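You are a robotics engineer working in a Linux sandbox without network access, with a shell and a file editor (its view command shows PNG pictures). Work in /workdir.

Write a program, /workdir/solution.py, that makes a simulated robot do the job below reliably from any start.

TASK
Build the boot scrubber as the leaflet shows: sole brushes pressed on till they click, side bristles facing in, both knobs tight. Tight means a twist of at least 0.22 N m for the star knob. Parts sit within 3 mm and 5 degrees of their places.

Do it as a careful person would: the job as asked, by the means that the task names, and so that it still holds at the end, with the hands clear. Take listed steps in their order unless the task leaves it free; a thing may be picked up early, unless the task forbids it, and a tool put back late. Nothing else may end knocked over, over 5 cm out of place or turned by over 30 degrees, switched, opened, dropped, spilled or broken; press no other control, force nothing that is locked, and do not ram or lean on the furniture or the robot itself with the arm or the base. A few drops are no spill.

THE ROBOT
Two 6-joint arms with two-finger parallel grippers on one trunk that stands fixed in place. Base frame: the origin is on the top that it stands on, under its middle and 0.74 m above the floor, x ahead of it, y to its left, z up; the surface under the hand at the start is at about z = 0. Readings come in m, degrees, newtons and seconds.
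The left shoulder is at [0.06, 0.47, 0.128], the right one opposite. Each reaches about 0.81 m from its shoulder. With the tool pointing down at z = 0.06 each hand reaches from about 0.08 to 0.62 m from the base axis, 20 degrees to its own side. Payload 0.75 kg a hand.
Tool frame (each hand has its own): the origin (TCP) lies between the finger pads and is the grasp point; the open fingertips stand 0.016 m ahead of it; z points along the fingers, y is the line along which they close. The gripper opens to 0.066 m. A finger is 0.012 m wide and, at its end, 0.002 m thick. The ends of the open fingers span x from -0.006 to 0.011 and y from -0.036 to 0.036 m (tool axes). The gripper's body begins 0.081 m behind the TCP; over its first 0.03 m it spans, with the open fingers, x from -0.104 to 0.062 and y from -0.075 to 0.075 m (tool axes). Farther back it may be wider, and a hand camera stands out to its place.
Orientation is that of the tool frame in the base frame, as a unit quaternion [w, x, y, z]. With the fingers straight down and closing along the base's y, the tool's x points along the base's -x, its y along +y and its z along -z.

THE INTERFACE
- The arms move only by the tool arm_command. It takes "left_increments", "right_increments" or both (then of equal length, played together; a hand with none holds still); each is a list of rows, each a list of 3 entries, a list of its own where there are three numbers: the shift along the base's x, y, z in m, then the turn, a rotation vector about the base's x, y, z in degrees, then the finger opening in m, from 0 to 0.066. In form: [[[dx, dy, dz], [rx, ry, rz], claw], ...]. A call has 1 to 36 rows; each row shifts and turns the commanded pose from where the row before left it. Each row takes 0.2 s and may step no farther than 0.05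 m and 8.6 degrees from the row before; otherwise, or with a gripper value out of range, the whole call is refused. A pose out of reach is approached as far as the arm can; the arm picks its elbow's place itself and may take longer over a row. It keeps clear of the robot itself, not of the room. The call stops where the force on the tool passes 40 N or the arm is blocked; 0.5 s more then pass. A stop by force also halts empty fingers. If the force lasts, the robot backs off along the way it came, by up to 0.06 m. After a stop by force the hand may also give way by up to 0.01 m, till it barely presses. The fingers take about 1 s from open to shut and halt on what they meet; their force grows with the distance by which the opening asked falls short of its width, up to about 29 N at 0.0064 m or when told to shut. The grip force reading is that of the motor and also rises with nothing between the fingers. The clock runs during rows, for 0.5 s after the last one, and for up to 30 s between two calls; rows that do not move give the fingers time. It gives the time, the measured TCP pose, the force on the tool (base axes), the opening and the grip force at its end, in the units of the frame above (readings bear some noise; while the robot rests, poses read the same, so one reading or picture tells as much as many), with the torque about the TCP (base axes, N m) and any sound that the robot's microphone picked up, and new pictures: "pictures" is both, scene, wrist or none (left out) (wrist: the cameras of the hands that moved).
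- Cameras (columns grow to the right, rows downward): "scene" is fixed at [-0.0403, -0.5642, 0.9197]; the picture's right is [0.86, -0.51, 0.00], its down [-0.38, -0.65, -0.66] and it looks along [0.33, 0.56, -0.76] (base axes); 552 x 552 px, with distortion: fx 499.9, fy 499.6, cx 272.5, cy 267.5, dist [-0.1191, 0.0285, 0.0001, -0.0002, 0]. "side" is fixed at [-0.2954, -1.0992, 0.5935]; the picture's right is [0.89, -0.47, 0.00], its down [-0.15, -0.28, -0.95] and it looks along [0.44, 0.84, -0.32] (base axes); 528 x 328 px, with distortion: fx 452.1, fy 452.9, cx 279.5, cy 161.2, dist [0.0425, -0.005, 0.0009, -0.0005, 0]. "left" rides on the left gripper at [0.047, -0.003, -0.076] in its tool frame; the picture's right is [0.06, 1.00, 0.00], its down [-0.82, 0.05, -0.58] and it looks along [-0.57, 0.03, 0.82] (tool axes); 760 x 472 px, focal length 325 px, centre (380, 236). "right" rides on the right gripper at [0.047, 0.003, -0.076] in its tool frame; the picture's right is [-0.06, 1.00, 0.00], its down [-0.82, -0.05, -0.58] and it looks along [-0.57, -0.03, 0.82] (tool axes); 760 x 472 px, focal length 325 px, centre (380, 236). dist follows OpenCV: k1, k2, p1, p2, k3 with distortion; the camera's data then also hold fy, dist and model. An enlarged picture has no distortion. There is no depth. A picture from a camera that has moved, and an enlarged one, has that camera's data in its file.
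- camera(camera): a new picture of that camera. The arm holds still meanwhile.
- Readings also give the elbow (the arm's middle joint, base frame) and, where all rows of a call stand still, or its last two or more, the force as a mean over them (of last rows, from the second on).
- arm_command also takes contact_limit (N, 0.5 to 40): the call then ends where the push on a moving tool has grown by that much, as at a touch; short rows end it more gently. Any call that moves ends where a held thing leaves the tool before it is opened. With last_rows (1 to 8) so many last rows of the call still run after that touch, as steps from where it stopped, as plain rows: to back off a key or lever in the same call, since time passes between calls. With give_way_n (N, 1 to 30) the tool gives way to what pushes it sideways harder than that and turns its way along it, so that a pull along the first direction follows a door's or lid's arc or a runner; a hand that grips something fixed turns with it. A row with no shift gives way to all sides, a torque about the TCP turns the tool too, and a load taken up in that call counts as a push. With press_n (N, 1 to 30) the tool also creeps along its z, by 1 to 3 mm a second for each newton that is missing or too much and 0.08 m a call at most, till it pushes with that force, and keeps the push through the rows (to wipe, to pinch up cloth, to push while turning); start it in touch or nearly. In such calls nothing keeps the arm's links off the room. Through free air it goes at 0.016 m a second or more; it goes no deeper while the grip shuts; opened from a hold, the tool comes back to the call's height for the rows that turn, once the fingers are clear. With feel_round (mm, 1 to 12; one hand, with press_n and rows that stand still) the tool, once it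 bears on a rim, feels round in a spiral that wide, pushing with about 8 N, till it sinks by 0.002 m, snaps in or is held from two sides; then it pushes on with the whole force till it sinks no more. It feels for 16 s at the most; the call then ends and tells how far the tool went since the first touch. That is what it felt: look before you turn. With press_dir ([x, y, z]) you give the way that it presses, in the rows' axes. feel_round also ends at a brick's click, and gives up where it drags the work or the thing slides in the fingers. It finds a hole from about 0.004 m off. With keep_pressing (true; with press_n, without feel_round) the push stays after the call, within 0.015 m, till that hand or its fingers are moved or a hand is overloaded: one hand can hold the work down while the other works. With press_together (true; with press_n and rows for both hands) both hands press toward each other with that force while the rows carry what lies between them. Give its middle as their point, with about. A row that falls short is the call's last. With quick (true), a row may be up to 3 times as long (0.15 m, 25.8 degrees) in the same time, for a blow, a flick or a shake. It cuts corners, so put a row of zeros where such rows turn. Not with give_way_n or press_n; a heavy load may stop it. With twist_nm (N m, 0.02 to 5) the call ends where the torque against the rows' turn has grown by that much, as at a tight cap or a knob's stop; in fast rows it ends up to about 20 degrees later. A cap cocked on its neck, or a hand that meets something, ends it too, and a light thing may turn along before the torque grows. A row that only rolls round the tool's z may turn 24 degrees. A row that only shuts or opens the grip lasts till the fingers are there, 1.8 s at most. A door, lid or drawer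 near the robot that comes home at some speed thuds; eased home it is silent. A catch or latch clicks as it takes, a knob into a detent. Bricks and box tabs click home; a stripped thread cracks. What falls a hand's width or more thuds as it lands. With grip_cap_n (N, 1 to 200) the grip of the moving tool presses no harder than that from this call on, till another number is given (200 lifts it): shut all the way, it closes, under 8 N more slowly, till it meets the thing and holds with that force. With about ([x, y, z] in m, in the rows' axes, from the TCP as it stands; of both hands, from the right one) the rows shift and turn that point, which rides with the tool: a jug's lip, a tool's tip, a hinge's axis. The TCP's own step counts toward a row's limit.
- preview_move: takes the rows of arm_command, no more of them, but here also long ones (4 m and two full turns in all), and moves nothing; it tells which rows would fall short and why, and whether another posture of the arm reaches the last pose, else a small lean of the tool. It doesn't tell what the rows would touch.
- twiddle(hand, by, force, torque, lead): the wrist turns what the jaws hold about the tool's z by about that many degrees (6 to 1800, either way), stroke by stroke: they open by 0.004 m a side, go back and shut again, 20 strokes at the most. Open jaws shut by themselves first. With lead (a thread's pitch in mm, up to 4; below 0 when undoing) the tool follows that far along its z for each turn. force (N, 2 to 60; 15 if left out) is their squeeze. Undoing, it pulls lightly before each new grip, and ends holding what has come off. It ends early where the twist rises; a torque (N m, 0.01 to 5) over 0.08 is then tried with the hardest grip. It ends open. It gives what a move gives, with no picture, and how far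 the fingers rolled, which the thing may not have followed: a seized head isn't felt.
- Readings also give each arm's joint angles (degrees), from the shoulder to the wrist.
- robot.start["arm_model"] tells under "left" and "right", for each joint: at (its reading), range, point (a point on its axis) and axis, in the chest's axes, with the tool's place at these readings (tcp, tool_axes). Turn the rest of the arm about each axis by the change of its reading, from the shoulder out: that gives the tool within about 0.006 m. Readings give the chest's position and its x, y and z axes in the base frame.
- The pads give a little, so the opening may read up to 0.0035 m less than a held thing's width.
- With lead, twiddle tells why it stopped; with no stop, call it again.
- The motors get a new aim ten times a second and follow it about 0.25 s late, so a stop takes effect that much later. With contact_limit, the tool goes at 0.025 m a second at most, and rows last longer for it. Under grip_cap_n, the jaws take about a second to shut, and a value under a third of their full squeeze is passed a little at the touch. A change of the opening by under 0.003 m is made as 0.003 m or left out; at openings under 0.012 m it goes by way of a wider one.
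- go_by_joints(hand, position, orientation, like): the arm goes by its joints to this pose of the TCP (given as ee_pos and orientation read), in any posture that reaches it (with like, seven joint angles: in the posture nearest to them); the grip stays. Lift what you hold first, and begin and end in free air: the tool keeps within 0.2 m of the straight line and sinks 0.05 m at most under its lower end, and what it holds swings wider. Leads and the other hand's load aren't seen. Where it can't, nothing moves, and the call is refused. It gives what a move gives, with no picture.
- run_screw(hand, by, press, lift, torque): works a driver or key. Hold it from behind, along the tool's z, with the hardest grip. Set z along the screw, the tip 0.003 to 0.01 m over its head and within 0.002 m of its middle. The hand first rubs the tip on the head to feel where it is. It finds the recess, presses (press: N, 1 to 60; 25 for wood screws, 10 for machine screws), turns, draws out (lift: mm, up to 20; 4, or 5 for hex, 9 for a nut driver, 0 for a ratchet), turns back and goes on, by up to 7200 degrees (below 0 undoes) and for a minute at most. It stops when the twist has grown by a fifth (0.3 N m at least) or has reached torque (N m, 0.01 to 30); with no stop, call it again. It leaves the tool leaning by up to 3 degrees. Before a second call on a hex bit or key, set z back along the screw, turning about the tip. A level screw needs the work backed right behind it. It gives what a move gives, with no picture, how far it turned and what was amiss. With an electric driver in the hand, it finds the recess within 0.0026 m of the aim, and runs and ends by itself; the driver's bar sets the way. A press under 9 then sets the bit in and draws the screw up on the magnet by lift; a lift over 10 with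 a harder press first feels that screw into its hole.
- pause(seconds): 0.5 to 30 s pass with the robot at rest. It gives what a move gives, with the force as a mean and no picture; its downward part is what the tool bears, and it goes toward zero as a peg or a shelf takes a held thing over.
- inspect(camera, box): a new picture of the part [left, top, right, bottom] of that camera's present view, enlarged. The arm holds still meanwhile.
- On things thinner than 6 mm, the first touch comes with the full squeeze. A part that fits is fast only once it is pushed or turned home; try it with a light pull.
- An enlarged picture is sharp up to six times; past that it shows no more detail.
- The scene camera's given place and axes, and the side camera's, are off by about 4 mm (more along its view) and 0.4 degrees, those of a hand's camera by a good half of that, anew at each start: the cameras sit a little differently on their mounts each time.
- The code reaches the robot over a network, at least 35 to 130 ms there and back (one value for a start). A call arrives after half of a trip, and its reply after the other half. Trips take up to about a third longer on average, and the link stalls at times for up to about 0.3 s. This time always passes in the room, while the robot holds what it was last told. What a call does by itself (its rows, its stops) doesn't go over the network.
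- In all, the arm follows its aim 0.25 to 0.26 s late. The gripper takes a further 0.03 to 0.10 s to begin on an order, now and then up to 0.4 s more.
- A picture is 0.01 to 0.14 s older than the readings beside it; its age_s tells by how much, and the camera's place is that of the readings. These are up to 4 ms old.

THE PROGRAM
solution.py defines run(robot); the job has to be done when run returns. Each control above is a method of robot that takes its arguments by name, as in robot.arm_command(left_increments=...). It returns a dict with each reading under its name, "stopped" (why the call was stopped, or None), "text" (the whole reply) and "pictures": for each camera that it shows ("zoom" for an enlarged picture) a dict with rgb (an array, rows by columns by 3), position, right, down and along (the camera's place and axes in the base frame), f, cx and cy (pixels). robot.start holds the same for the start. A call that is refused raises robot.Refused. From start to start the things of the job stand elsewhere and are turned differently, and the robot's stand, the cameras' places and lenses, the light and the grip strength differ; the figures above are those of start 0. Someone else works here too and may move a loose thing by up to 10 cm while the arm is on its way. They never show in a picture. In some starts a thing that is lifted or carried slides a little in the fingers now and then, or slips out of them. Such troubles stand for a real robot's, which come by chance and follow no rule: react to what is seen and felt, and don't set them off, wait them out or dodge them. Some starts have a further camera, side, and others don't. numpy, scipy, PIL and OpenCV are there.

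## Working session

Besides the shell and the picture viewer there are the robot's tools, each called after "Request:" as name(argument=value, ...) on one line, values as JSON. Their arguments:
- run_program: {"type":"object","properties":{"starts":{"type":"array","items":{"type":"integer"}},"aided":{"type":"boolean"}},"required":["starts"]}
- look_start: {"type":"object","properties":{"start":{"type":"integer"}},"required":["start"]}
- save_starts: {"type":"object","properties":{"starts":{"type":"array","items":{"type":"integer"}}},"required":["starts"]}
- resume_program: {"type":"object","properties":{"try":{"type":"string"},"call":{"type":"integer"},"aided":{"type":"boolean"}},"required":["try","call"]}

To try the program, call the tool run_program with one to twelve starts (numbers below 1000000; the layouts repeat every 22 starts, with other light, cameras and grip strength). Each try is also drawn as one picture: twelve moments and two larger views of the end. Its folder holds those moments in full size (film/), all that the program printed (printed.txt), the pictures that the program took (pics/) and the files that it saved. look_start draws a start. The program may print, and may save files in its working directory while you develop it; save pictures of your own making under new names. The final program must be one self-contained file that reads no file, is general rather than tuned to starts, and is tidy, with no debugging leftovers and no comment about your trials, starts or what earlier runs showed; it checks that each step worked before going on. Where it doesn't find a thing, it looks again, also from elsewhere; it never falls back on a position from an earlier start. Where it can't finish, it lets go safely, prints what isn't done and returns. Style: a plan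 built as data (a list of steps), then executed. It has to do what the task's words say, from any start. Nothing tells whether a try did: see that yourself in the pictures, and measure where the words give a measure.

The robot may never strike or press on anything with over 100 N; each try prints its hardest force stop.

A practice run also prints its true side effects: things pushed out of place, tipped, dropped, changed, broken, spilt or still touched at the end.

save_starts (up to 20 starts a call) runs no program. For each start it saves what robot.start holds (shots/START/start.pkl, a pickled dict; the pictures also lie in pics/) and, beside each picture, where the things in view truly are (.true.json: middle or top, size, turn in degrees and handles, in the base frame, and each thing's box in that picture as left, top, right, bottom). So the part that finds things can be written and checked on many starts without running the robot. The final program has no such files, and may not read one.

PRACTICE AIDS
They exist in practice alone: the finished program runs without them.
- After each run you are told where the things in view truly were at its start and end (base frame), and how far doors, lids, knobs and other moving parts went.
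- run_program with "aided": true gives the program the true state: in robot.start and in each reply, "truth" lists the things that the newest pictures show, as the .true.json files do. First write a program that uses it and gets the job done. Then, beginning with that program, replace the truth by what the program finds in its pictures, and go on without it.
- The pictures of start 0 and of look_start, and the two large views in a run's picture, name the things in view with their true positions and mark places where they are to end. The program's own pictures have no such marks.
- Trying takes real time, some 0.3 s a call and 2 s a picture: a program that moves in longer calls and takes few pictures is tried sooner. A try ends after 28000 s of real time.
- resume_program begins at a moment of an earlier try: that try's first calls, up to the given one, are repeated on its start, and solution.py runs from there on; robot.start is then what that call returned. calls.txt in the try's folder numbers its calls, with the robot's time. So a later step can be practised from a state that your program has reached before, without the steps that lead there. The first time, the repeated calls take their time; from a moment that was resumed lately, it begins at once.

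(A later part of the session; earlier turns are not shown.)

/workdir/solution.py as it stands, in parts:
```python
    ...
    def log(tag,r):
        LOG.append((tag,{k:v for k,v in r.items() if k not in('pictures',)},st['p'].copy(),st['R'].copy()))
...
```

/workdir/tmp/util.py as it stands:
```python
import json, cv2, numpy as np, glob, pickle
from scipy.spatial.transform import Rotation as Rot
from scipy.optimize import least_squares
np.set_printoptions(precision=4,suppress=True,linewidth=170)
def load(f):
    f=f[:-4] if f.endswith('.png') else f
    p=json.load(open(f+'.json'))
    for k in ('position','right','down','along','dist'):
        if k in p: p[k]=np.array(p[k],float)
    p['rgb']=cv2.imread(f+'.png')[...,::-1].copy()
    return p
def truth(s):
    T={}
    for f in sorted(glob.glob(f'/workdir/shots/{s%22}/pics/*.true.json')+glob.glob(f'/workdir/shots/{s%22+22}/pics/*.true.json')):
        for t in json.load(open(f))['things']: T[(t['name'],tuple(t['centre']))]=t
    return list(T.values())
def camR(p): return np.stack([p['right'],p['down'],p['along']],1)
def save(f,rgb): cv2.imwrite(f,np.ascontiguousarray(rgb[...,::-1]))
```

View /workdir/tmp/m1.png

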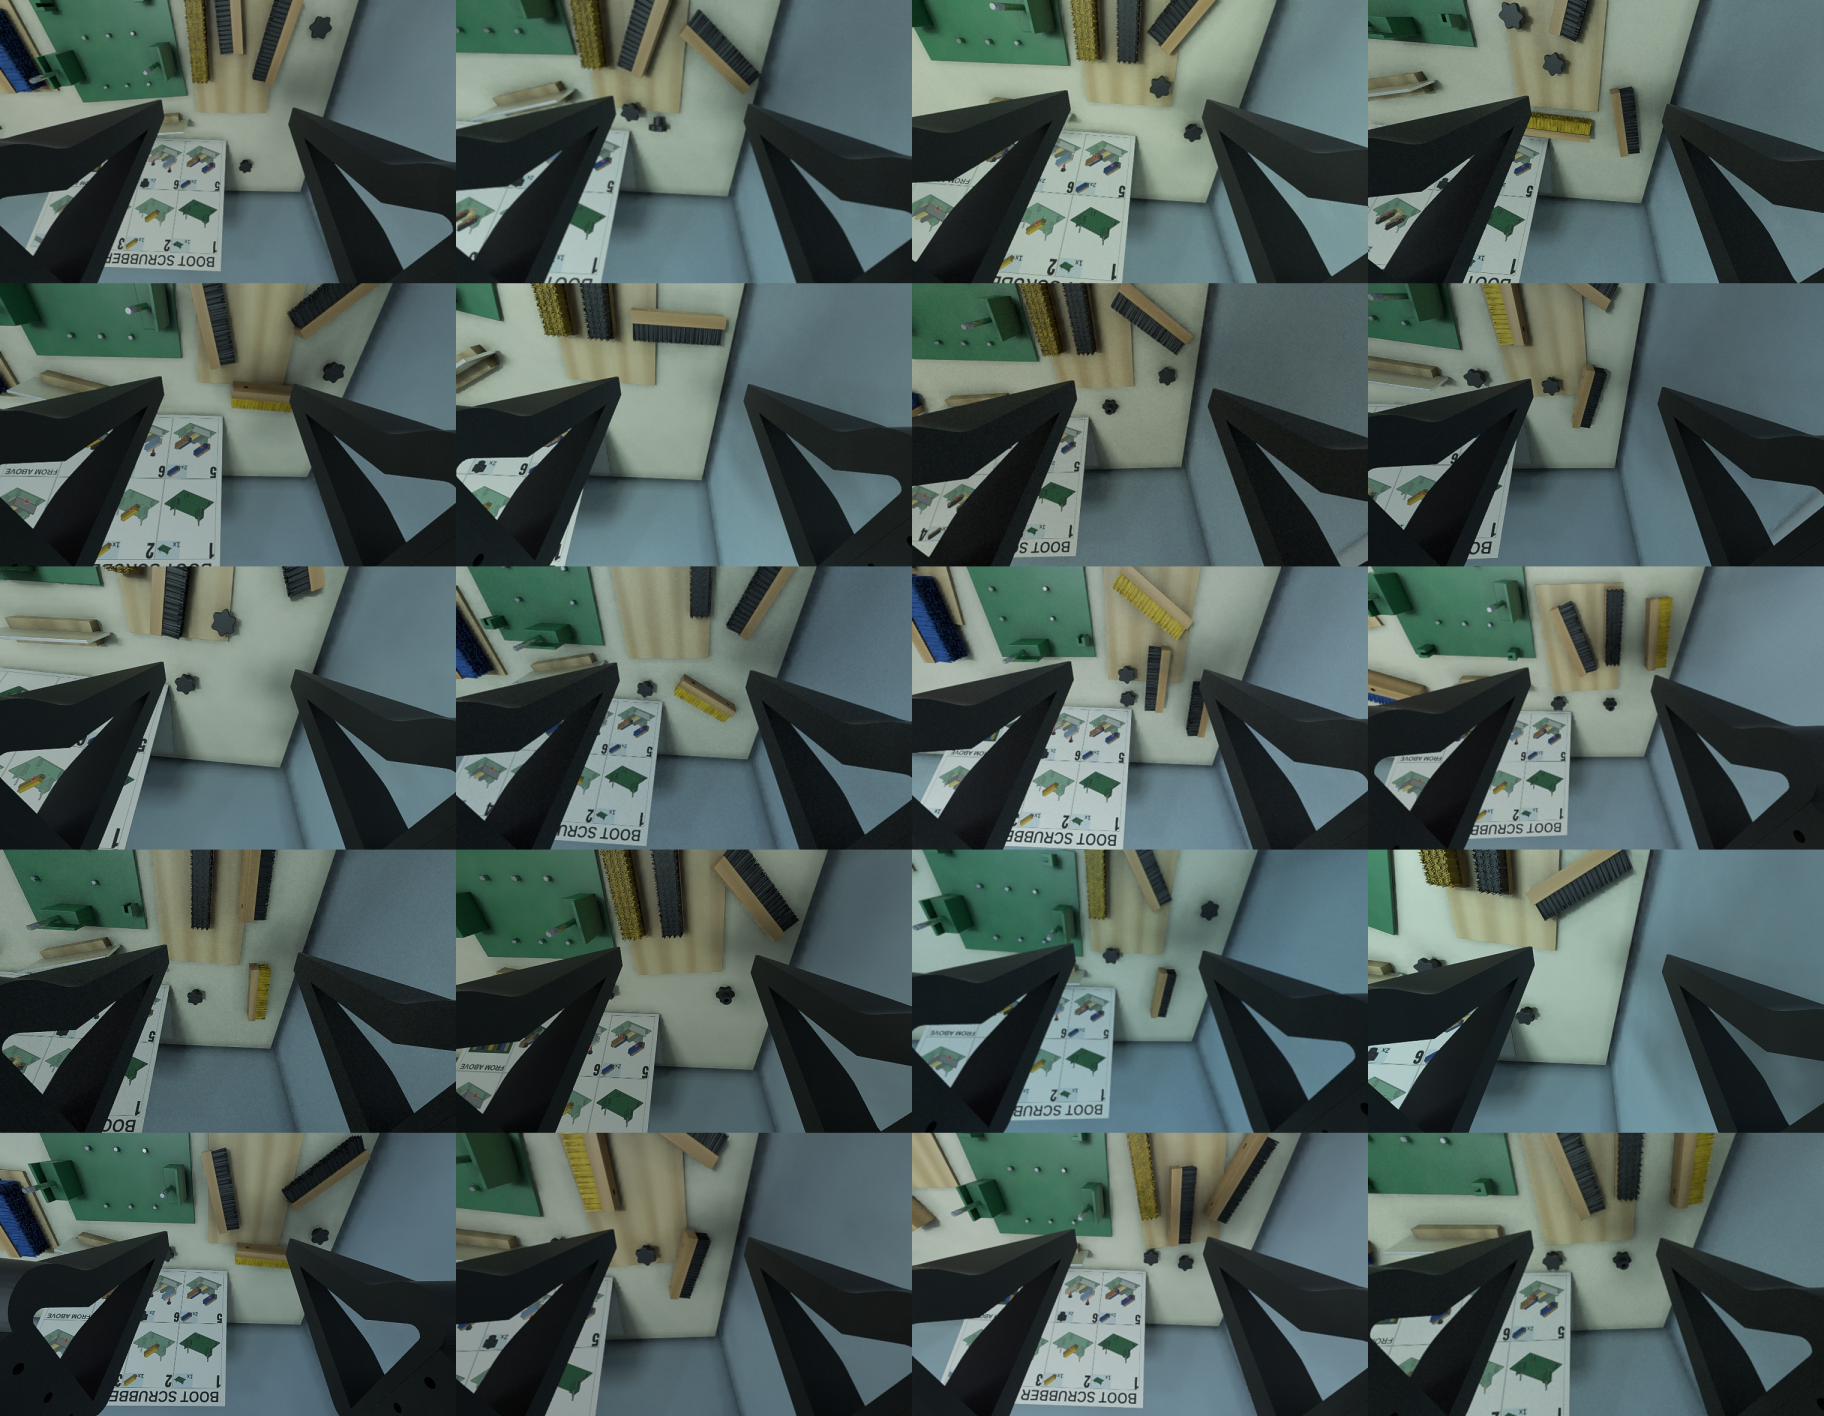

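View /workdir/tmp/m2.png

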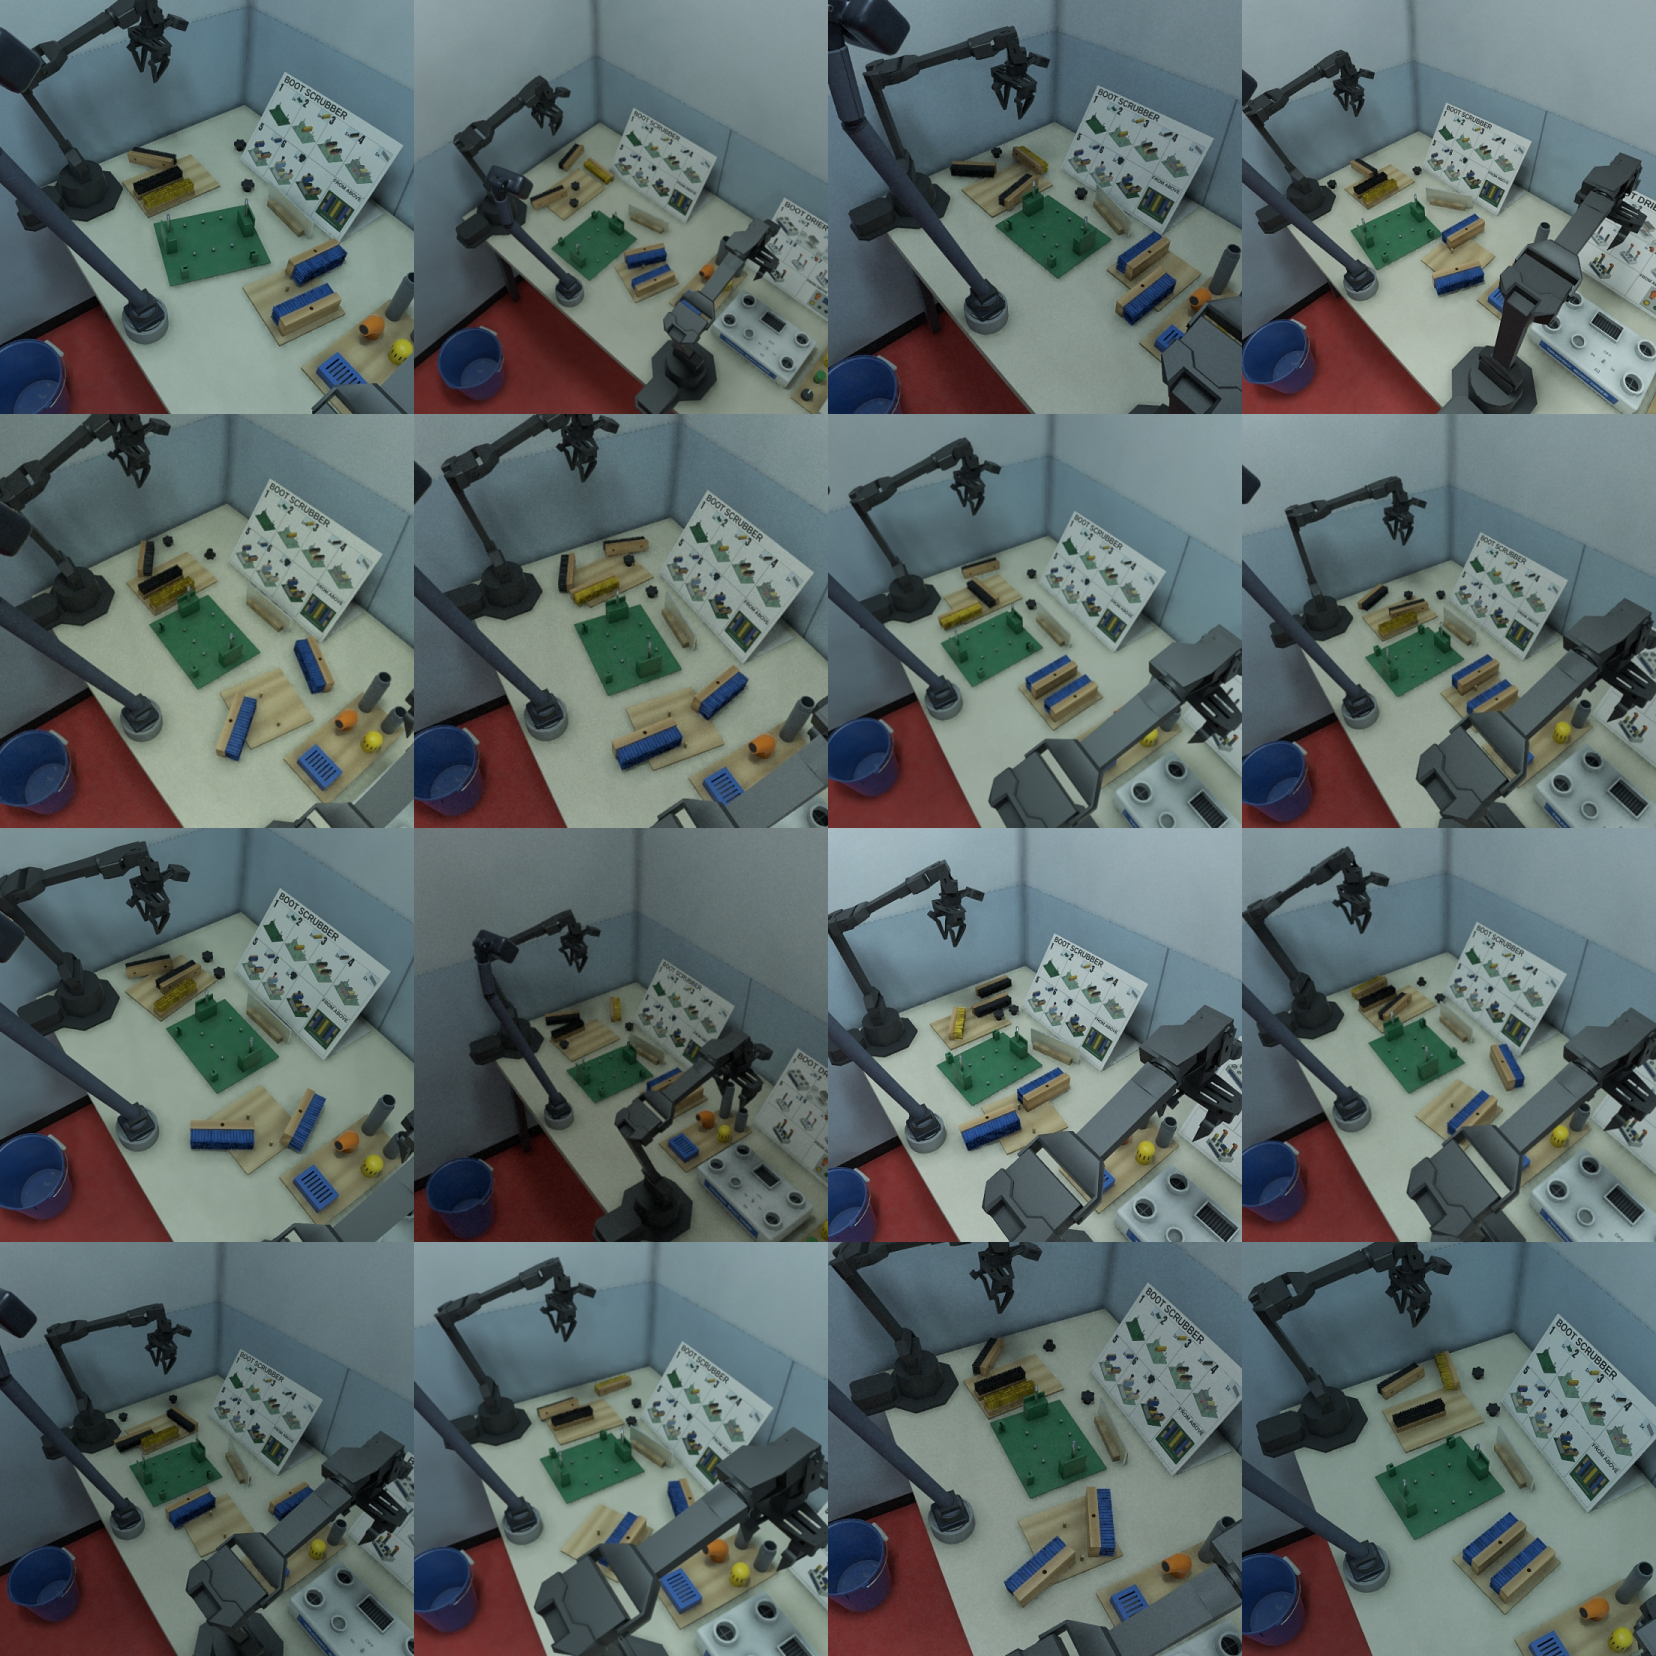

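```bash
mkdir -p /workdir/src; cd /workdir; cat > src/a_geom.py <<'EOF'
import cv2
import numpy as np
from scipy.optimize import least_squares
from scipy.spatial.transform import Rotation

MM = 0.001
X, Y, Z = np.eye(3)


# ---------------------------------------------------------------- poses (4 x 4 matrices)

def pose(position=(0, 0, 0), rotation=None):
    out = np.eye(4)
    out[:3, 3] = position
    if rotation is not None:
        out[:3, :3] = rotation
    return out


def shift(x=0.0, y=0.0, z=0.0):
    return pose((x, y, z))


def turn(axis, degrees):
    return pose(rotation=cv2.Rodrigues(np.asarray(axis, float) * np.radians(degrees))[0])


def inv(t):
    return pose(-t[:3, :3].T @ t[:3, 3], t[:3, :3].T)


def carry(t, points):
    return np.asarray(points) @ t[:3, :3].T + t[:3, 3]


def unit(v):
    return v / (np.linalg.norm(v, axis=-1, keepdims=True) + 1e-12)


def rotvec(rotation):
    return Rotation.from_matrix(rotation).as_rotvec()


def nudged(t, step):
    """The pose shifted by step[:3] and turned about its own origin by step[3:], in the outer axes."""
    return pose(t[:3, 3] + step[:3], cv2.Rodrigues(np.array(step[3:6], float))[0] @ t[:3, :3])


def offset(a, b):
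    """The step that takes pose b to pose a."""
    return np.r_[a[:3, 3] - b[:3, 3], rotvec(a[:3, :3] @ b[:3, :3].T)]


def apart(a, b):
    """Distance in m and angle in degrees between two poses."""
    step = offset(a, b)
    return np.linalg.norm(step[:3]), np.degrees(np.linalg.norm(step[3:]))


def heading(v):
    return np.degrees(np.arctan2(v[1], v[0]))
EOF
cat > tmp/colors.py <<'EOF'
import sys; sys.path.insert(0,'/workdir/tmp')
from util import *
# chroma scatter for several starts
H=np.zeros((400,400)); C=np.zeros((400,400,3))
out=[]
for s in range(40):
    p=load(f'shots/{s}/pics/000_left'); im=cv2.GaussianBlur(p['rgb'].astype(np.float32),(0,0),1)+4
    top=im[:200,:520].reshape(-1,3); L=np.log(top)
    a=L[:,0]-L[:,1]; b=L[:,2]-L[:,1]
    m=(abs(a)<.25)&(abs(b)<.17)&(top[:,1]>np.percentile(top[:,1],70))
    w=np.median(top[m],0); out.append(w)
    L=np.log(top/w); a=L[:,0]-L[:,1]; b=L[:,2]-L[:,1]
    i=np.clip((200+b*100).astype(int),0,399); j=np.clip((250+a*150).astype(int),0,399)
    np.add.at(H,(i,j),1); np.add.at(C,(i,j),top/w*170)
out=np.array(out); print(out.min(0),out.max(0)); print(np.log(out[:,0]/out[:,1]).round(2)); print(np.log(out[:,2]/out[:,1]).round(2))
im=np.where(H[...,None]>15,C/np.maximum(H,1)[...,None],255).clip(0,255).astype(np.uint8)
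im2=cv2.applyColorMap((np.log1p(H)/np.log1p(H.max())*255).astype(np.uint8),cv2.COLORMAP_JET)[...,::-1]
M=cv2.resize(np.hstack([im,im2]),None,fx=2,fy=2,interpolation=0)
for k in (0,800):
  for a in np.arange(-1.5,1,.25): cv2.putText(M,'%.2f'%a,(k+int(2*(250+a*150))-15,790),0,.4,(255,0,0)); cv2.line(M,(k+int(2*(250+a*150)),0),(k+int(2*(250+a*150)),775),(200,200,200))
  for b in np.arange(-1.75,2,.25): cv2.putText(M,'%.2f'%b,(k,int(2*(200+b*100))),0,.4,(255,0,0)); cv2.line(M,(k+40,int(2*(200+b*100))),(k+800,int(2*(200+b*100))),(200,200,200))
save('tmp/m1.png',M)
EOF
python3 tmp/colors.py
```

```text
[119.6474 131.5511 117.5524] [176.5553 196.6201 188.5918]
[-0.09 -0.07 -0.11 -0.11  0.03 -0.08 -0.07 -0.09 -0.09 -0.09 -0.07 -0.1  -0.07 -0.09 -0.11 -0.1  -0.07 -0.07 -0.09 -0.1  -0.09 -0.06 -0.05 -0.14 -0.17 -0.14 -0.07 -0.06
 -0.13 -0.1  -0.11 -0.13 -0.07 -0.07 -0.13 -0.11 -0.07 -0.07 -0.08 -0.1 ]
[-0.05 -0.1  -0.07 -0.09 -0.16 -0.11 -0.08 -0.1  -0.09 -0.09 -0.12 -0.09 -0.09 -0.08 -0.1  -0.08 -0.06 -0.09 -0.07 -0.09 -0.11 -0.13 -0.08 -0.04 -0.04 -0.04 -0.08 -0.08
 -0.07 -0.09 -0.06 -0.05 -0.1  -0.08 -0.01 -0.08 -0.07 -0.08 -0.07 -0.1 ]
```

View /workdir/tmp/m1.png

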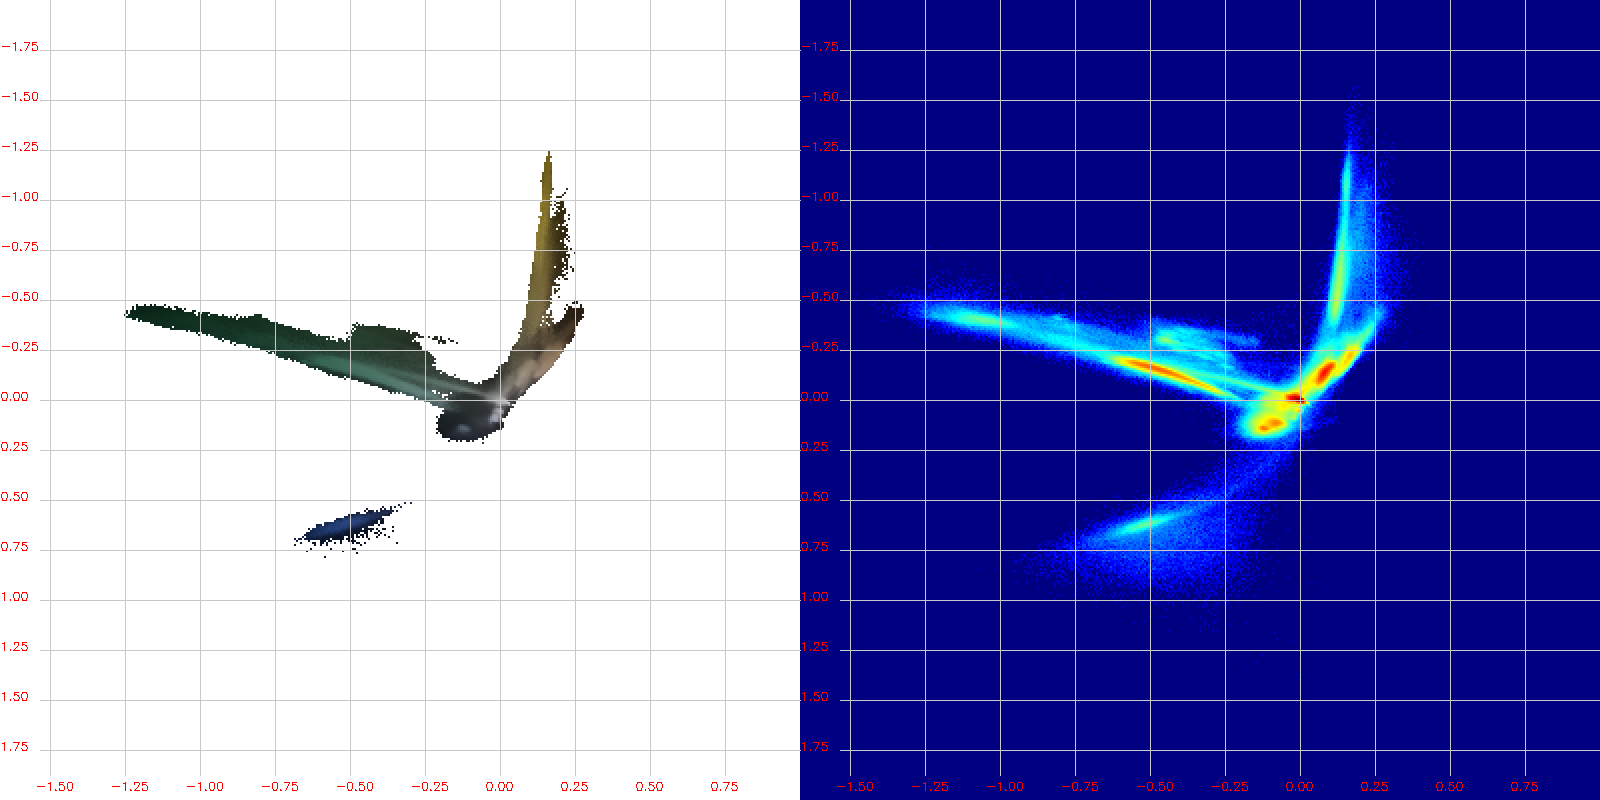

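```bash
cd /workdir; cat > src/b_vision.py <<'EOF'


# ---------------------------------------------------------------- shapes

GREEN, WOOD, YELLOW, BLUE, BLACK, STEEL = range(6)
NOTHING = -1


class Solid:
    """A convex upright prism or cone stump, measured in mm; ragged is how far its outline strays."""

    def __init__(self, outline, low, high, paint, smooth=False, taper=1.0, ragged=0.2):
        outline = np.asarray(outline, float)
        n, middle = len(outline), outline.mean(0)
        foot = np.c_[outline, np.full(n, low)] * MM
        top = np.c_[middle + (outline - middle) * taper, np.full(n, high)] * MM
        sides = unit(np.cross(np.roll(foot, -1, 0) - foot, top - foot))
        self.normals = np.vstack([sides, -Z, Z])
        self.levels = np.r_[(sides * foot).sum(1), -low * MM, high * MM]
        self.corners, self.paint, self.ragged = np.vstack([foot, top]), paint, ragged * MM
        self.edges = []
        for i in range(n):
            j = (i + 1) % n
            self.edges += [(foot[i], foot[j], i, n, True), (top[i], top[j], i, n + 1, True),
                           (foot[j], top[j], i, j, not smooth)]

    def holds(self, points):
        return (points @ self.normals.T <= self.levels).all(1)

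    def entry(self, eye, rays):
        """How far along each ray the solid is entered, infinite where it is missed."""
        rate = rays @ self.normals.T
        reach = (self.levels - self.normals @ eye) / np.where(np.abs(rate) < 1e-12, 1e-12, rate)
        near, far = np.where(rate < 0, reach, -np.inf).max(1), np.where(rate >= 0, reach, np.inf).min(1)
        return np.where((near < far) & (near > 0), near, np.inf)


def block(xs, ys, zs, paint, **more):
    (x0, x1), (y0, y1) = sorted(xs), sorted(ys)
    return Solid([(x0, y0), (x1, y0), (x1, y1), (x0, y1)], *zs, paint, **more)


def rod(x, y, radius, zs, paint, sides=12, **more):
    angles = np.arange(sides) * 2 * np.pi / sides
    ring = np.c_[np.cos(angles), np.sin(angles)] * radius * 2 / (1 + np.cos(np.pi / sides))
    return Solid(ring + (x, y), *zs, paint, smooth=True, **more)


class Shape:
    """Solids that make up one thing, with points along all its edges."""

    def __init__(self, solids, spacing=3.0):
        self.solids = solids
        self.corners = np.vstack([s.corners for s in solids])
        rows = []
        for index, solid in enumerate(solids):
            for a, b, left, right, sharp in solid.edges:
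                count = max(1, int(np.linalg.norm(b - a) / (spacing * MM)))
                for share in (np.arange(count) + 0.5) / count:
                    rows.append(np.r_[a + share * (b - a), (b - a) / count, solid.normals[left],
                                      solid.normals[right], sharp, solid.paint, solid.ragged, index, left, right])
        rows = np.array(rows)
        points, left, right, paint = rows[:, :3], rows[:, 6:9], rows[:, 9:12], rows[:, 13]
        on_left, on_right, beyond = (self.paint_at(points + 0.1 * MM * unit(way))
                                     for way in (left - right, right - left, left + right))
        flush = ((on_left == paint) | (on_right == paint)) & (beyond == NOTHING)
        buried = (on_left != NOTHING) & (on_right != NOTHING)
        self.rows = rows = rows[~flush & ~buried]
        self.points, self.steps, self.left, self.right = (rows[:, i:i + 3] for i in (0, 3, 6, 9))
        self.sharp, self.paint, self.ragged = rows[:, 12] > 0, rows[:, 13].astype(int), rows[:, 14]

    def paint_at(self, points):
        paint = np.full(len(points), NOTHING)
        for solid in self.solids:
            paint[solid.holds(points)] = solid.paint
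        return paint


def cast(things, eye, rays):
    """Depth and paint of the first of the (shape, pose) pairs that each ray meets."""
    depth, paint = np.full(len(rays), np.inf), np.full(len(rays), NOTHING)
    for shape, place in things:
        own_eye, own_rays = carry(inv(place), eye), rays @ place[:3, :3]
        for solid in shape.solids:
            hit = solid.entry(own_eye, own_rays)
            paint[hit < depth] = solid.paint
            depth = np.minimum(depth, hit)
    return depth, paint


# ---------------------------------------------------------------- pictures

def ramp(value, low, high):
    return np.clip((value - low) / (high - low), 0, 1)


def table_colour(rgb):
    """The colour of the bare table top: the commonest bright, nearly grey one."""
    pixels = cv2.blur(rgb, (5, 5))[::4, ::4].reshape(-1, 3).astype(np.float32) + 4
    red, blue = np.log(pixels[:, 0] / pixels[:, 1]), np.log(pixels[:, 2] / pixels[:, 1])
    grey = pixels[(np.abs(red + 0.08) < 0.14) & (np.abs(blue + 0.08) < 0.1) & (pixels[:, 1] > 60)]
    if len(grey) < 100:
        return np.array([140.0, 153.0, 140.0])
    return np.median(grey[grey[:, 1] >= np.percentile(grey[:, 1], 40)], axis=0)


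class View:
    """A picture with its camera's pose, and for each pixel how well it suits each paint."""

    def __init__(self, picture, camera, white, blind=None):
        self.camera, self.rgb = camera, picture["rgb"]
        self.f, self.centre = picture["f"], np.array([picture["cx"], picture["cy"]]) - 0.5
        self.size = np.array(self.rgb.shape[1::-1])
        self.blind = np.zeros(self.rgb.shape[:2], np.float32) if blind is None else blind
        light = (self.rgb.astype(np.float32) + 4) / np.float32(white)
        self.tone = cv2.GaussianBlur(light, (0, 0), 0.7)
        red, green, blue = cv2.split(np.log(cv2.GaussianBlur(light, (0, 0), 1.0)))
        a, b = red - green, blue - green
        hue, strength = np.degrees(np.arctan2(-b, a)) % 360, np.hypot(a, b)

        def hued(low, high, least):
            return ramp(hue, low - 4, low + 4) * ramp(hue, high + 4, high - 4) * ramp(strength, least / 2, least * 1.5)

        self.paints = [hued(130, 188, 0.2), hued(32, 68, 0.1), hued(70, 98, 0.32), hued(212, 275, 0.36),
                       ramp(green, -0.55, -0.95) * ramp(strength, 0.42, 0.26),
                       ramp(strength, 0.32, 0.16) * ramp(green, -1.5, -1.0)]

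    def project(self, points, camera=None):
        local = carry(inv(self.camera if camera is None else camera), points)
        return self.f * local[..., :2] / np.maximum(local[..., 2:], 1e-3) + self.centre

    def rays(self, pixels):
        flat = (np.asarray(pixels, float) - self.centre) / self.f
        return np.concatenate([flat, np.ones(flat.shape[:-1] + (1,))], -1) @ self.camera[:3, :3].T

    def on_level(self, pixels, height):
        rays, eye = self.rays(pixels), self.camera[:3, 3]
        return eye + rays * (height - eye[2]) / np.minimum(rays[..., 2:], -1e-3)

    def shows(self, pixels):
        inside = ((pixels > 2) & (pixels < self.size - 3)).all(-1)
        return inside & (pick(self.blind, pixels) < 0.5)


def pick(image, pixels):
    """The image's values at these pixels."""
    flat = np.asarray(pixels, np.float32).reshape(-1, 2)
    padded = np.vstack([flat, np.zeros((-len(flat) % 512 + 512, 2), np.float32)]).reshape(-1, 512, 2)
    values = cv2.remap(image, padded, None, cv2.INTER_LINEAR, borderMode=cv2.BORDER_REPLICATE)
    return values.reshape((-1,) + image.shape[2:])[:len(flat)].reshape(pixels.shape[:-1] + image.shape[2:])


# ---------------------------------------------------------------- fitting shapes to pictures

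class Edges:
    """The edges of a shape that a view should show, each with the likeliest edges found across it."""

    def __init__(self, view, shape, place, others=(), reach=8):
        self.view, eye = view, view.camera[:3, 3]
        to_eye = carry(inv(place), eye) - shape.points
        left, right = (shape.left * to_eye).sum(1) > 0, (shape.right * to_eye).sum(1) > 0
        index = np.flatnonzero((left ^ right) | (left & right & shape.sharp))
        points = carry(place, shape.points[index])
        pixels = view.project(points)
        depth = (points - eye) @ view.camera[:3, 2]
        along = view.project(carry(place, shape.points[index] + shape.steps[index])) - pixels
        normals = unit(along) @ [[0, 1], [-1, 0]]
        outward = shape.points[index] + 0.5 * MM * unit(shape.left[index] + shape.right[index])
        normals *= np.sign(((view.project(carry(place, outward)) - pixels) * normals).sum(1))[:, None]
        keep = view.shows(pixels) & view.shows(pixels + 3 * normals) & view.shows(pixels - 3 * normals) & (depth > 0.01)
        index, pixels, depth, normals, along = (v[keep] for v in (index, pixels, depth, normals, along))
        things = [(shape, place), *others]
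        sight = cast(things, eye, view.rays(pixels))[0]
        inner, outer = (cast(things, eye, view.rays(pixels + side * normals))[1] for side in (-1.0, 1.0))
        keep = (sight > depth - 0.5 * MM) & (inner == shape.paint[index])
        self.index, self.pixels, self.normals, self.inner, self.outer = (
            v[keep] for v in (index, pixels, normals, inner, outer))
        self.points, self.ragged = shape.points[self.index], shape.ragged[self.index] * view.f / depth[keep]
        self.share = np.minimum(1.0, np.linalg.norm(along[keep], axis=1) / 6)
        self.search(reach)

    def search(self, reach, most=3, band=4):
        view, count = self.view, len(self.index)
        self.found, self.score = np.zeros((count, most)), np.zeros((count, most))
        if not count:
            return
        places = np.arange(-reach - band, reach + band + 1)
        lines = self.pixels[:, None] + places[:, None] * self.normals[:, None]
        side = (self.normals @ [[0, 1], [-1, 0]])[:, None]
        tone = sum(pick(view.tone, lines + k * side) for k in (-2, -1, 0, 1, 2)) / 5
        slope = np.linalg.norm(np.gradient(tone, axis=1), axis=2)
        contrast = slope / (tone.mean(2) + 0.25)
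        suits = np.zeros(slope.shape)
        for paint in np.unique(self.inner):
            suits[self.inner == paint] = pick(view.paints[paint], lines[self.inner == paint])
        total, k = np.cumsum(suits, axis=1), np.arange(band + 1, len(places) - band)
        inside, outside = (total[:, k - 2] - total[:, k - band - 1]) / (band - 1), (total[:, k + band] - total[:, k + 1]) / (band - 1)
        alike = (self.inner == self.outer)[:, None]
        gate = np.where(alike, 0.5 * np.minimum(inside, outside), np.maximum(inside - outside, 0.25 * inside))
        peak = (slope[:, k] >= slope[:, k - 1]) & (slope[:, k] > slope[:, k + 1])
        score = peak * gate * ramp(contrast[:, k], 0.015, 0.09) * view.shows(lines[:, k])
        bend = slope[:, k - 1] - 2 * slope[:, k] + slope[:, k + 1]
        exact = places[k] + (slope[:, k - 1] - slope[:, k + 1]) / (2 * np.minimum(bend, -1e-9)) * peak
        best = np.argsort(-score, axis=1)[:, :most]
        self.found, self.score = np.take_along_axis(exact, best, 1), np.take_along_axis(score, best, 1)

    def moved(self, place, camera=None):
        """How far each edge point has moved across its edge, in pixels, with the thing and camera at these poses."""
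        return ((self.view.project(carry(place, self.points), camera) - self.pixels) * self.normals).sum(1)

    def pull(self, moved, blur):
        """Each point's distance from the edge that it probably belongs to, its weight, and how well it matches."""
        spread = np.hypot(blur, self.ragged)[:, None]
        gap = self.found - moved[:, None]
        like = self.score * np.exp(-0.5 * (gap / spread) ** 2)
        match = like.sum(1)
        return (like * gap).sum(1) / (match + 1e-9), self.share * match / (match + 0.1) / spread[:, 0] ** 2, match
EOF
cat > src/c_parts.py <<'EOF'


# ---------------------------------------------------------------- the kit, in mm

def frame_shape():
    solids = [block((-130, 130), (-105, 105), (2, 8), GREEN)]
    for s in (-1, 1):
        solids += [block((s * 89, s * 111), (-10, 50), (8, 56), GREEN),
                   block((s * 111, s * 116), (-10, 50), (8, 74), GREEN),
                   block((s * 78, s * 96), (-94, -88), (8, 40), GREEN),
                   block((s * 78, s * 96), (-82, -76), (8, 40), GREEN),
                   block((s * 90.5, s * 96), (-88, -82), (8, 40), GREEN),
                   rod(s * 100, 20, 4, (106, 122), STEEL)]
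    for x in (-50, 0, 50):
        for y in (-30, 70):
            solids += [rod(x, y, 4, (16.5, 18), STEEL, taper=0.7)]
    return Shape(solids)


FRAME = frame_shape()
EOF
cat > tmp/lib.py <<'EOF'
import sys,glob; sys.path.insert(0,'/workdir/tmp')
from util import *
for _f in sorted(glob.glob('/workdir/src/*.py')): exec(compile(open(_f).read(),_f,'exec'))
def campose(p):
    return pose(p['position'],Rotation.from_matrix(camR(p)).as_matrix())
def draw(view,things,edges=None,scale=1,img=None,col=(255,0,255)):
    im=cv2.resize(view.rgb,None,fx=scale,fy=scale,interpolation=cv2.INTER_CUBIC) if img is None else img
    for i,(sh,pl) in enumerate(things):
        e=Edges(view,sh,pl,[t for j,t in enumerate(things) if j!=i],reach=3)
        m=e.pull(np.zeros(len(e.index)),1.0)[2]
        for p,mm in zip(e.pixels,m): cv2.circle(im,tuple((((p+.5)*scale-.5)*16).astype(int).tolist()),14,col if mm>.1 else (255,255,0),-1,cv2.LINE_AA,4)
    return im
def tile(ims,cols):
    h=max(i.shape[0] for i in ims); w=max(i.shape[1] for i in ims); rows=(len(ims)+cols-1)//cols
    M=np.zeros((rows*h,cols*w,3),np.uint8)
    for k,i in enumerate(ims): M[(k//cols)*h:(k//cols)*h+i.shape[0],(k%cols)*w:(k%cols)*w+i.shape[1]]=i
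    return M
def fitcam(v,things,reaches=(40,20,10,5,4)):
    for reach in reaches:
        es=[Edges(v,sh,pl,[t for j,t in enumerate(things) if j!=i],reach=reach) for i,(sh,pl) in enumerate(things)]
        cam=v.camera
        for blur in np.geomspace(reach/2,max(reach/8,0.6),6):
            mv=lambda c: np.concatenate([e.moved(pl,c) for e,(sh,pl) in zip(es,things)])
            m=mv(cam); J=np.stack([(mv(nudged(cam,1e-5*d))-m)/1e-5 for d in np.eye(6)],1)
            pl_=[e.pull(e.moved(pl,cam),blur) for e,(sh,pl) in zip(es,things)]
            g=np.concatenate([p[0] for p in pl_]); w=np.concatenate([p[1] for p in pl_])
            if reach>10: w=w*np.concatenate([e.inner!=e.outer for e in es])
            H=J.T@(w[:,None]*J)+np.diag([1/.01**2]*3+[1/.05**2]*3)
            cam=nudged(cam,np.linalg.solve(H,J.T@(w*g)))
        v.camera=cam
    return np.mean(np.concatenate([p[2] for p in pl_])>.1),np.linalg.inv(H)
EOF
cat > tmp/t1.py <<'EOF'
from lib import *
import time
F=shift(0.318,0.105,0)@turn(Z,-92)
fs=sorted(glob.glob('/workdir/runs/004_start2/pics/*left.png'))[1:]
st=np.stack([cv2.imread(f).astype(float).mean(2) for f in fs]); blind=cv2.dilate(((st.max(0)<75)).astype(np.uint8),np.ones((7,7))).astype(np.float32)
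ims=[]
for f in fs:
    p=load(f); t=time.time(); v=View(p,campose(p),table_colour(p['rgb']),blind)
    q,C=fitcam(v,[(FRAME,F)])
    o=offset(v.camera,campose(p)); print(f[-12:],'%.2f'%q,(o[:3]*1000).round(1),np.degrees(o[3:]).round(2),'sd',(np.sqrt(np.diag(C))*np.r_[[1000]*3,[57]*3]).round(2),'%.2f'%(time.time()-t))
    ims.append(draw(v,[(FRAME,F)]))
save('/workdir/tmp/m1.png',tile([ims[i] for i in (0,3,5,7,9,13)],2))
EOF
cd tmp; python3 t1.py
```

```text
001_left.png 0.62 [ 9.4 -5.9 -0.7] [ 3.14 -1.67  0.28] sd [0.44 0.49 0.24 0.08 0.08 0.04] 0.12
039_left.png 0.63 [ 8.7  5.8 -2.3] [ 1.22 -1.64 -1.29] sd [0.33 0.64 0.18 0.11 0.07 0.06] 0.09
040_left.png 0.59 [ 3.7 -7.2 -4.2] [ 3.63 -2.06 -0.97] sd [0.38 0.42 0.13 0.08 0.08 0.03] 0.10
041_left.png 0.63 [ 4.6 -8.  -5.4] [ 3.62 -1.22 -1.17] sd [0.37 0.42 0.11 0.08 0.07 0.03] 0.09
042_left.png 0.54 [ 6.2 -7.6  2.1] [ 3.07 -0.91 -0.45] sd [0.2  0.27 0.15 0.06 0.05 0.04] 0.09
044_left.png 0.58 [ 4.5 -6.2  1. ] [ 3.09 -0.84 -0.66] sd [0.17 0.16 0.15 0.05 0.04 0.02] 0.10
045_left.png 0.64 [ 4.6 -5.5 -0.1] [ 3.37 -0.03 -0.7 ] sd [0.24 0.19 0.17 0.05 0.06 0.03] 0.09
046_left.png 0.52 [ 2.5 -5.1 -3.7] [ 3.65 -0.15 -0.9 ] sd [0.26 0.46 0.16 0.1  0.06 0.03] 0.10
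048_left.png 0.60 [ 5.2 -6.6  1.2] [ 3.17 -0.75 -0.99] sd [0.18 0.15 0.15 0.05 0.04 0.02] 0.10
049_left.png 0.61 [10.  -0.8 -1.1] [ 2.18 -1.33 -1.57] sd [0.22 0.44 0.13 0.08 0.06 0.04] 0.08
051_left.png 0.46 [ 5.2  4.2 -3.7] [ 1.76 -2.08 -1.34] sd [0.24 0.34 0.21 0.07 0.05 0.05] 0.10
052_left.png 0.54 [11.1  3.7 -2.3] [ 1.96 -0.13 -0.38] sd [0.55 0.36 0.21 0.08 0.1  0.05] 0.09
053_left.png 0.57 [ 7.5 -7.5 -1.3] [ 3.33 -1.79 -0.32] sd [0.19 0.36 0.13 0.07 0.05 0.03] 0.10
055_left.png 0.56 [ 5.3 -3.5 -0.4] [ 2.69 -1.9  -1.5 ] sd [0.1  0.23 0.08 0.05 0.04 0.02] 0.09
```

View /workdir/tmp/m1.png

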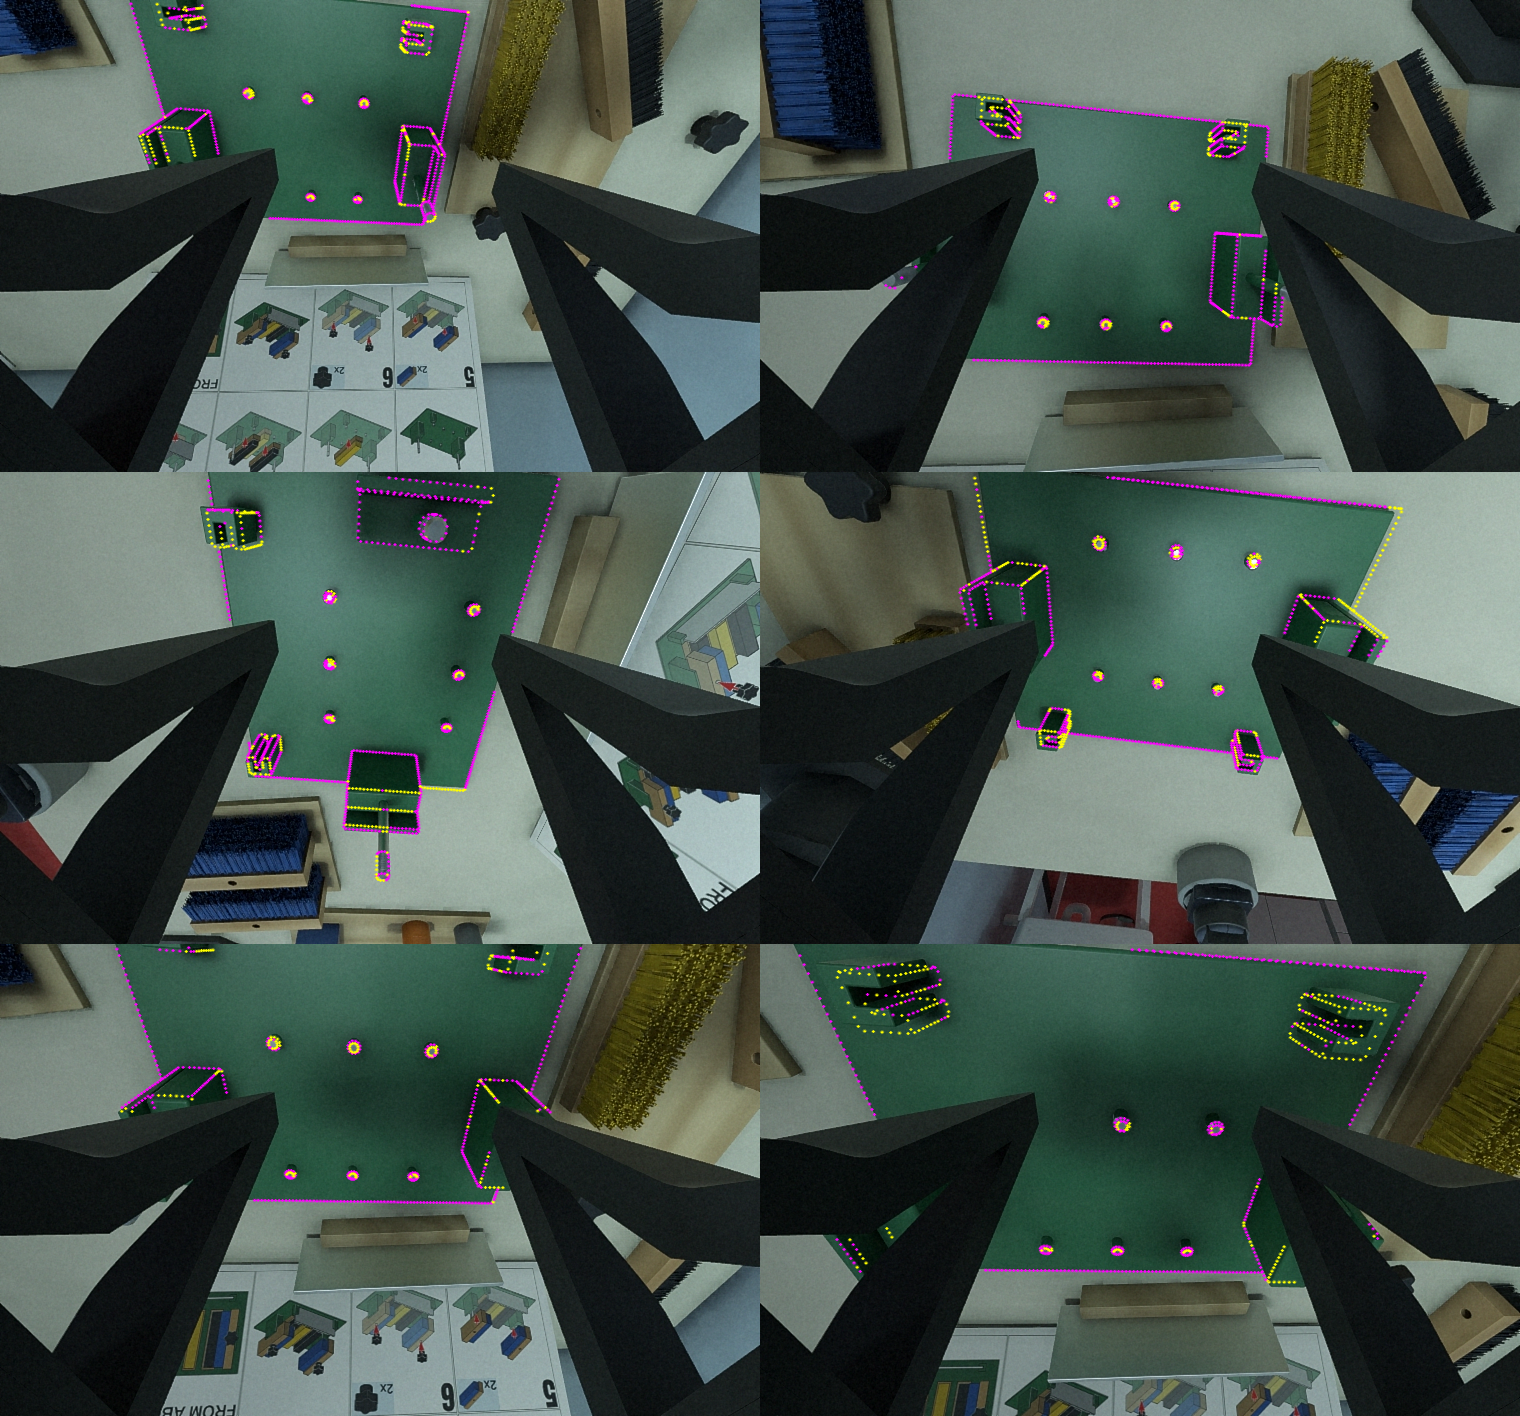

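```bash
cd /workdir; cat > tmp/mv.py <<'EOF'
from lib import *
import pickle
def R_of(q): return Rot.from_quat([q[1],q[2],q[3],q[0]]).as_matrix()
DOWN=turn(Y,180)
class Mover:
    def __init__(s,robot):
        s.robot=robot; s.log=[]; s.last=robot.start
        s.cmd={h:s.read(h) for h in('left','right')}; s.claw={'left':.066,'right':.066}
    def read(s,h): return pose(s.last[h+'_ee_pos'],R_of(s.last[h+'_orientation']))
    def note(s,tag,r):
        s.last={**s.last,**r}; s.log.append((tag,r,{h:c.copy() for h,c in s.cmd.items()})); return r
    def go(s,h,T,tag='',claw=None,step=0.035,extra=0,**kw):
        if claw is not None: s.claw[h]=claw
        o=offset(T,s.cmd[h]); n=int(max(1,np.ceil(np.linalg.norm(o[:3])/step),np.ceil(np.degrees(np.linalg.norm(o[3:]))/8)))
        rows=[[list(o[:3]/n),list(np.degrees(o[3:])/n),s.claw[h]]]*n+[[[0,0,0],[0,0,0],s.claw[h]]]*extra
        r=s.robot.arm_command(**{h+'_increments':rows},**kw); s.cmd[h]=T; s.note(tag,r)
        e=offset(s.read(h),T)
        print(tag,'t',r['time'],'err',(e[:3]*1000).round(1),np.degrees(e[3:]).round(1),'F',r[h+'_ft_force'],'open',r[h+'_opening'],r[h+'_grasp_force'],r['stopped'] or '',[l for l in r['text'].split('\n') if ':' not in l or 'sound' in l or 'hear' in l])
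        return r
    def zoom(s,cam,box,tag='zoom'):
        return s.note(tag,s.robot.inspect(camera=cam,box=[int(b) for b in box]))
    def dump(s): pickle.dump((s.robot.start,s.log),open('log.pkl','wb'))
def lookat(target,az,elev,dist,px=(380,130)):
    """tool pose whose camera sees target at pixel row px from azimuth az (direction of view), elev below horizon"""
    ang=np.degrees(np.arctan((px[1]-236)/325.3))+34.9   # angle of that ray from tool z
    T=turn(Z,az)@turn(Y,-(90-elev-ang))@DOWN
    d=np.array([np.cos(np.radians(az))*np.cos(np.radians(elev)),np.sin(np.radians(az))*np.cos(np.radians(elev)),-np.sin(np.radians(elev))])
    T[:3,3]=np.array(target)-dist*d-T[:3,:3]@[0.047,0,-0.076]
    return T
EOF
cat > solution.py <<'EOF'
import sys; sys.path.insert(0,'/workdir/tmp')
from mv import *
def run(robot):
    m=Mover(robot)
    def shot(h,T,tag,boxes=((230,20,530,206),)):
        up=T.copy(); m.go(h,T,tag,extra=2,pictures='wrist')
        for b in boxes: m.zoom(h,b,tag)
    for az,el in [(0,90),(0,65),(-45,70),(-90,65),(-90,90),(-135,70),(-180,80),(-90,80),(0,80),(60,75),(90,88)]:
        shot('left',lookat((0.318,0.105,0.02),az,el,0.33,(380,120)),'frame',[(190,0,570,236)])
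    m.go('left',shift(0.3,0.3,0.2)@DOWN)
    for az,el in [(0,90),(0,60),(-60,65)]: shot('left',lookat((0.524,0.44,0.02),az,el,0.22),'side')
    m.go('left',shift(0.3,0.3,0.2)@DOWN)
    for az,el in [(0,90),(0,55),(-40,60)]: shot('left',lookat((0.41,0.301,0.02),az,el,0.18),'knob',[(310,80,450,180)])
    for az,el in [(0,90),(-30,65),(-90,65),(-140,70)]: shot('left',lookat((0.25,0.276,0.03),az,el,0.24),'yellow')
    for az,el in [(-90,90),(-60,70),(0,70),(-10,90)]: shot('left',lookat((0.469,0.143,0.03),az,el,0.27),'bar')
    m.go('left',shift(0.3,0.4,0.25)@DOWN)
    for az,el in [(0,90),(0,70),(45,65),(90,60),(90,88),(140,70)]: shot('right',lookat((0.19,-0.15,0.03),az,el,0.27),'blue')
    m.dump()
EOF
```

```text
(no output)
```

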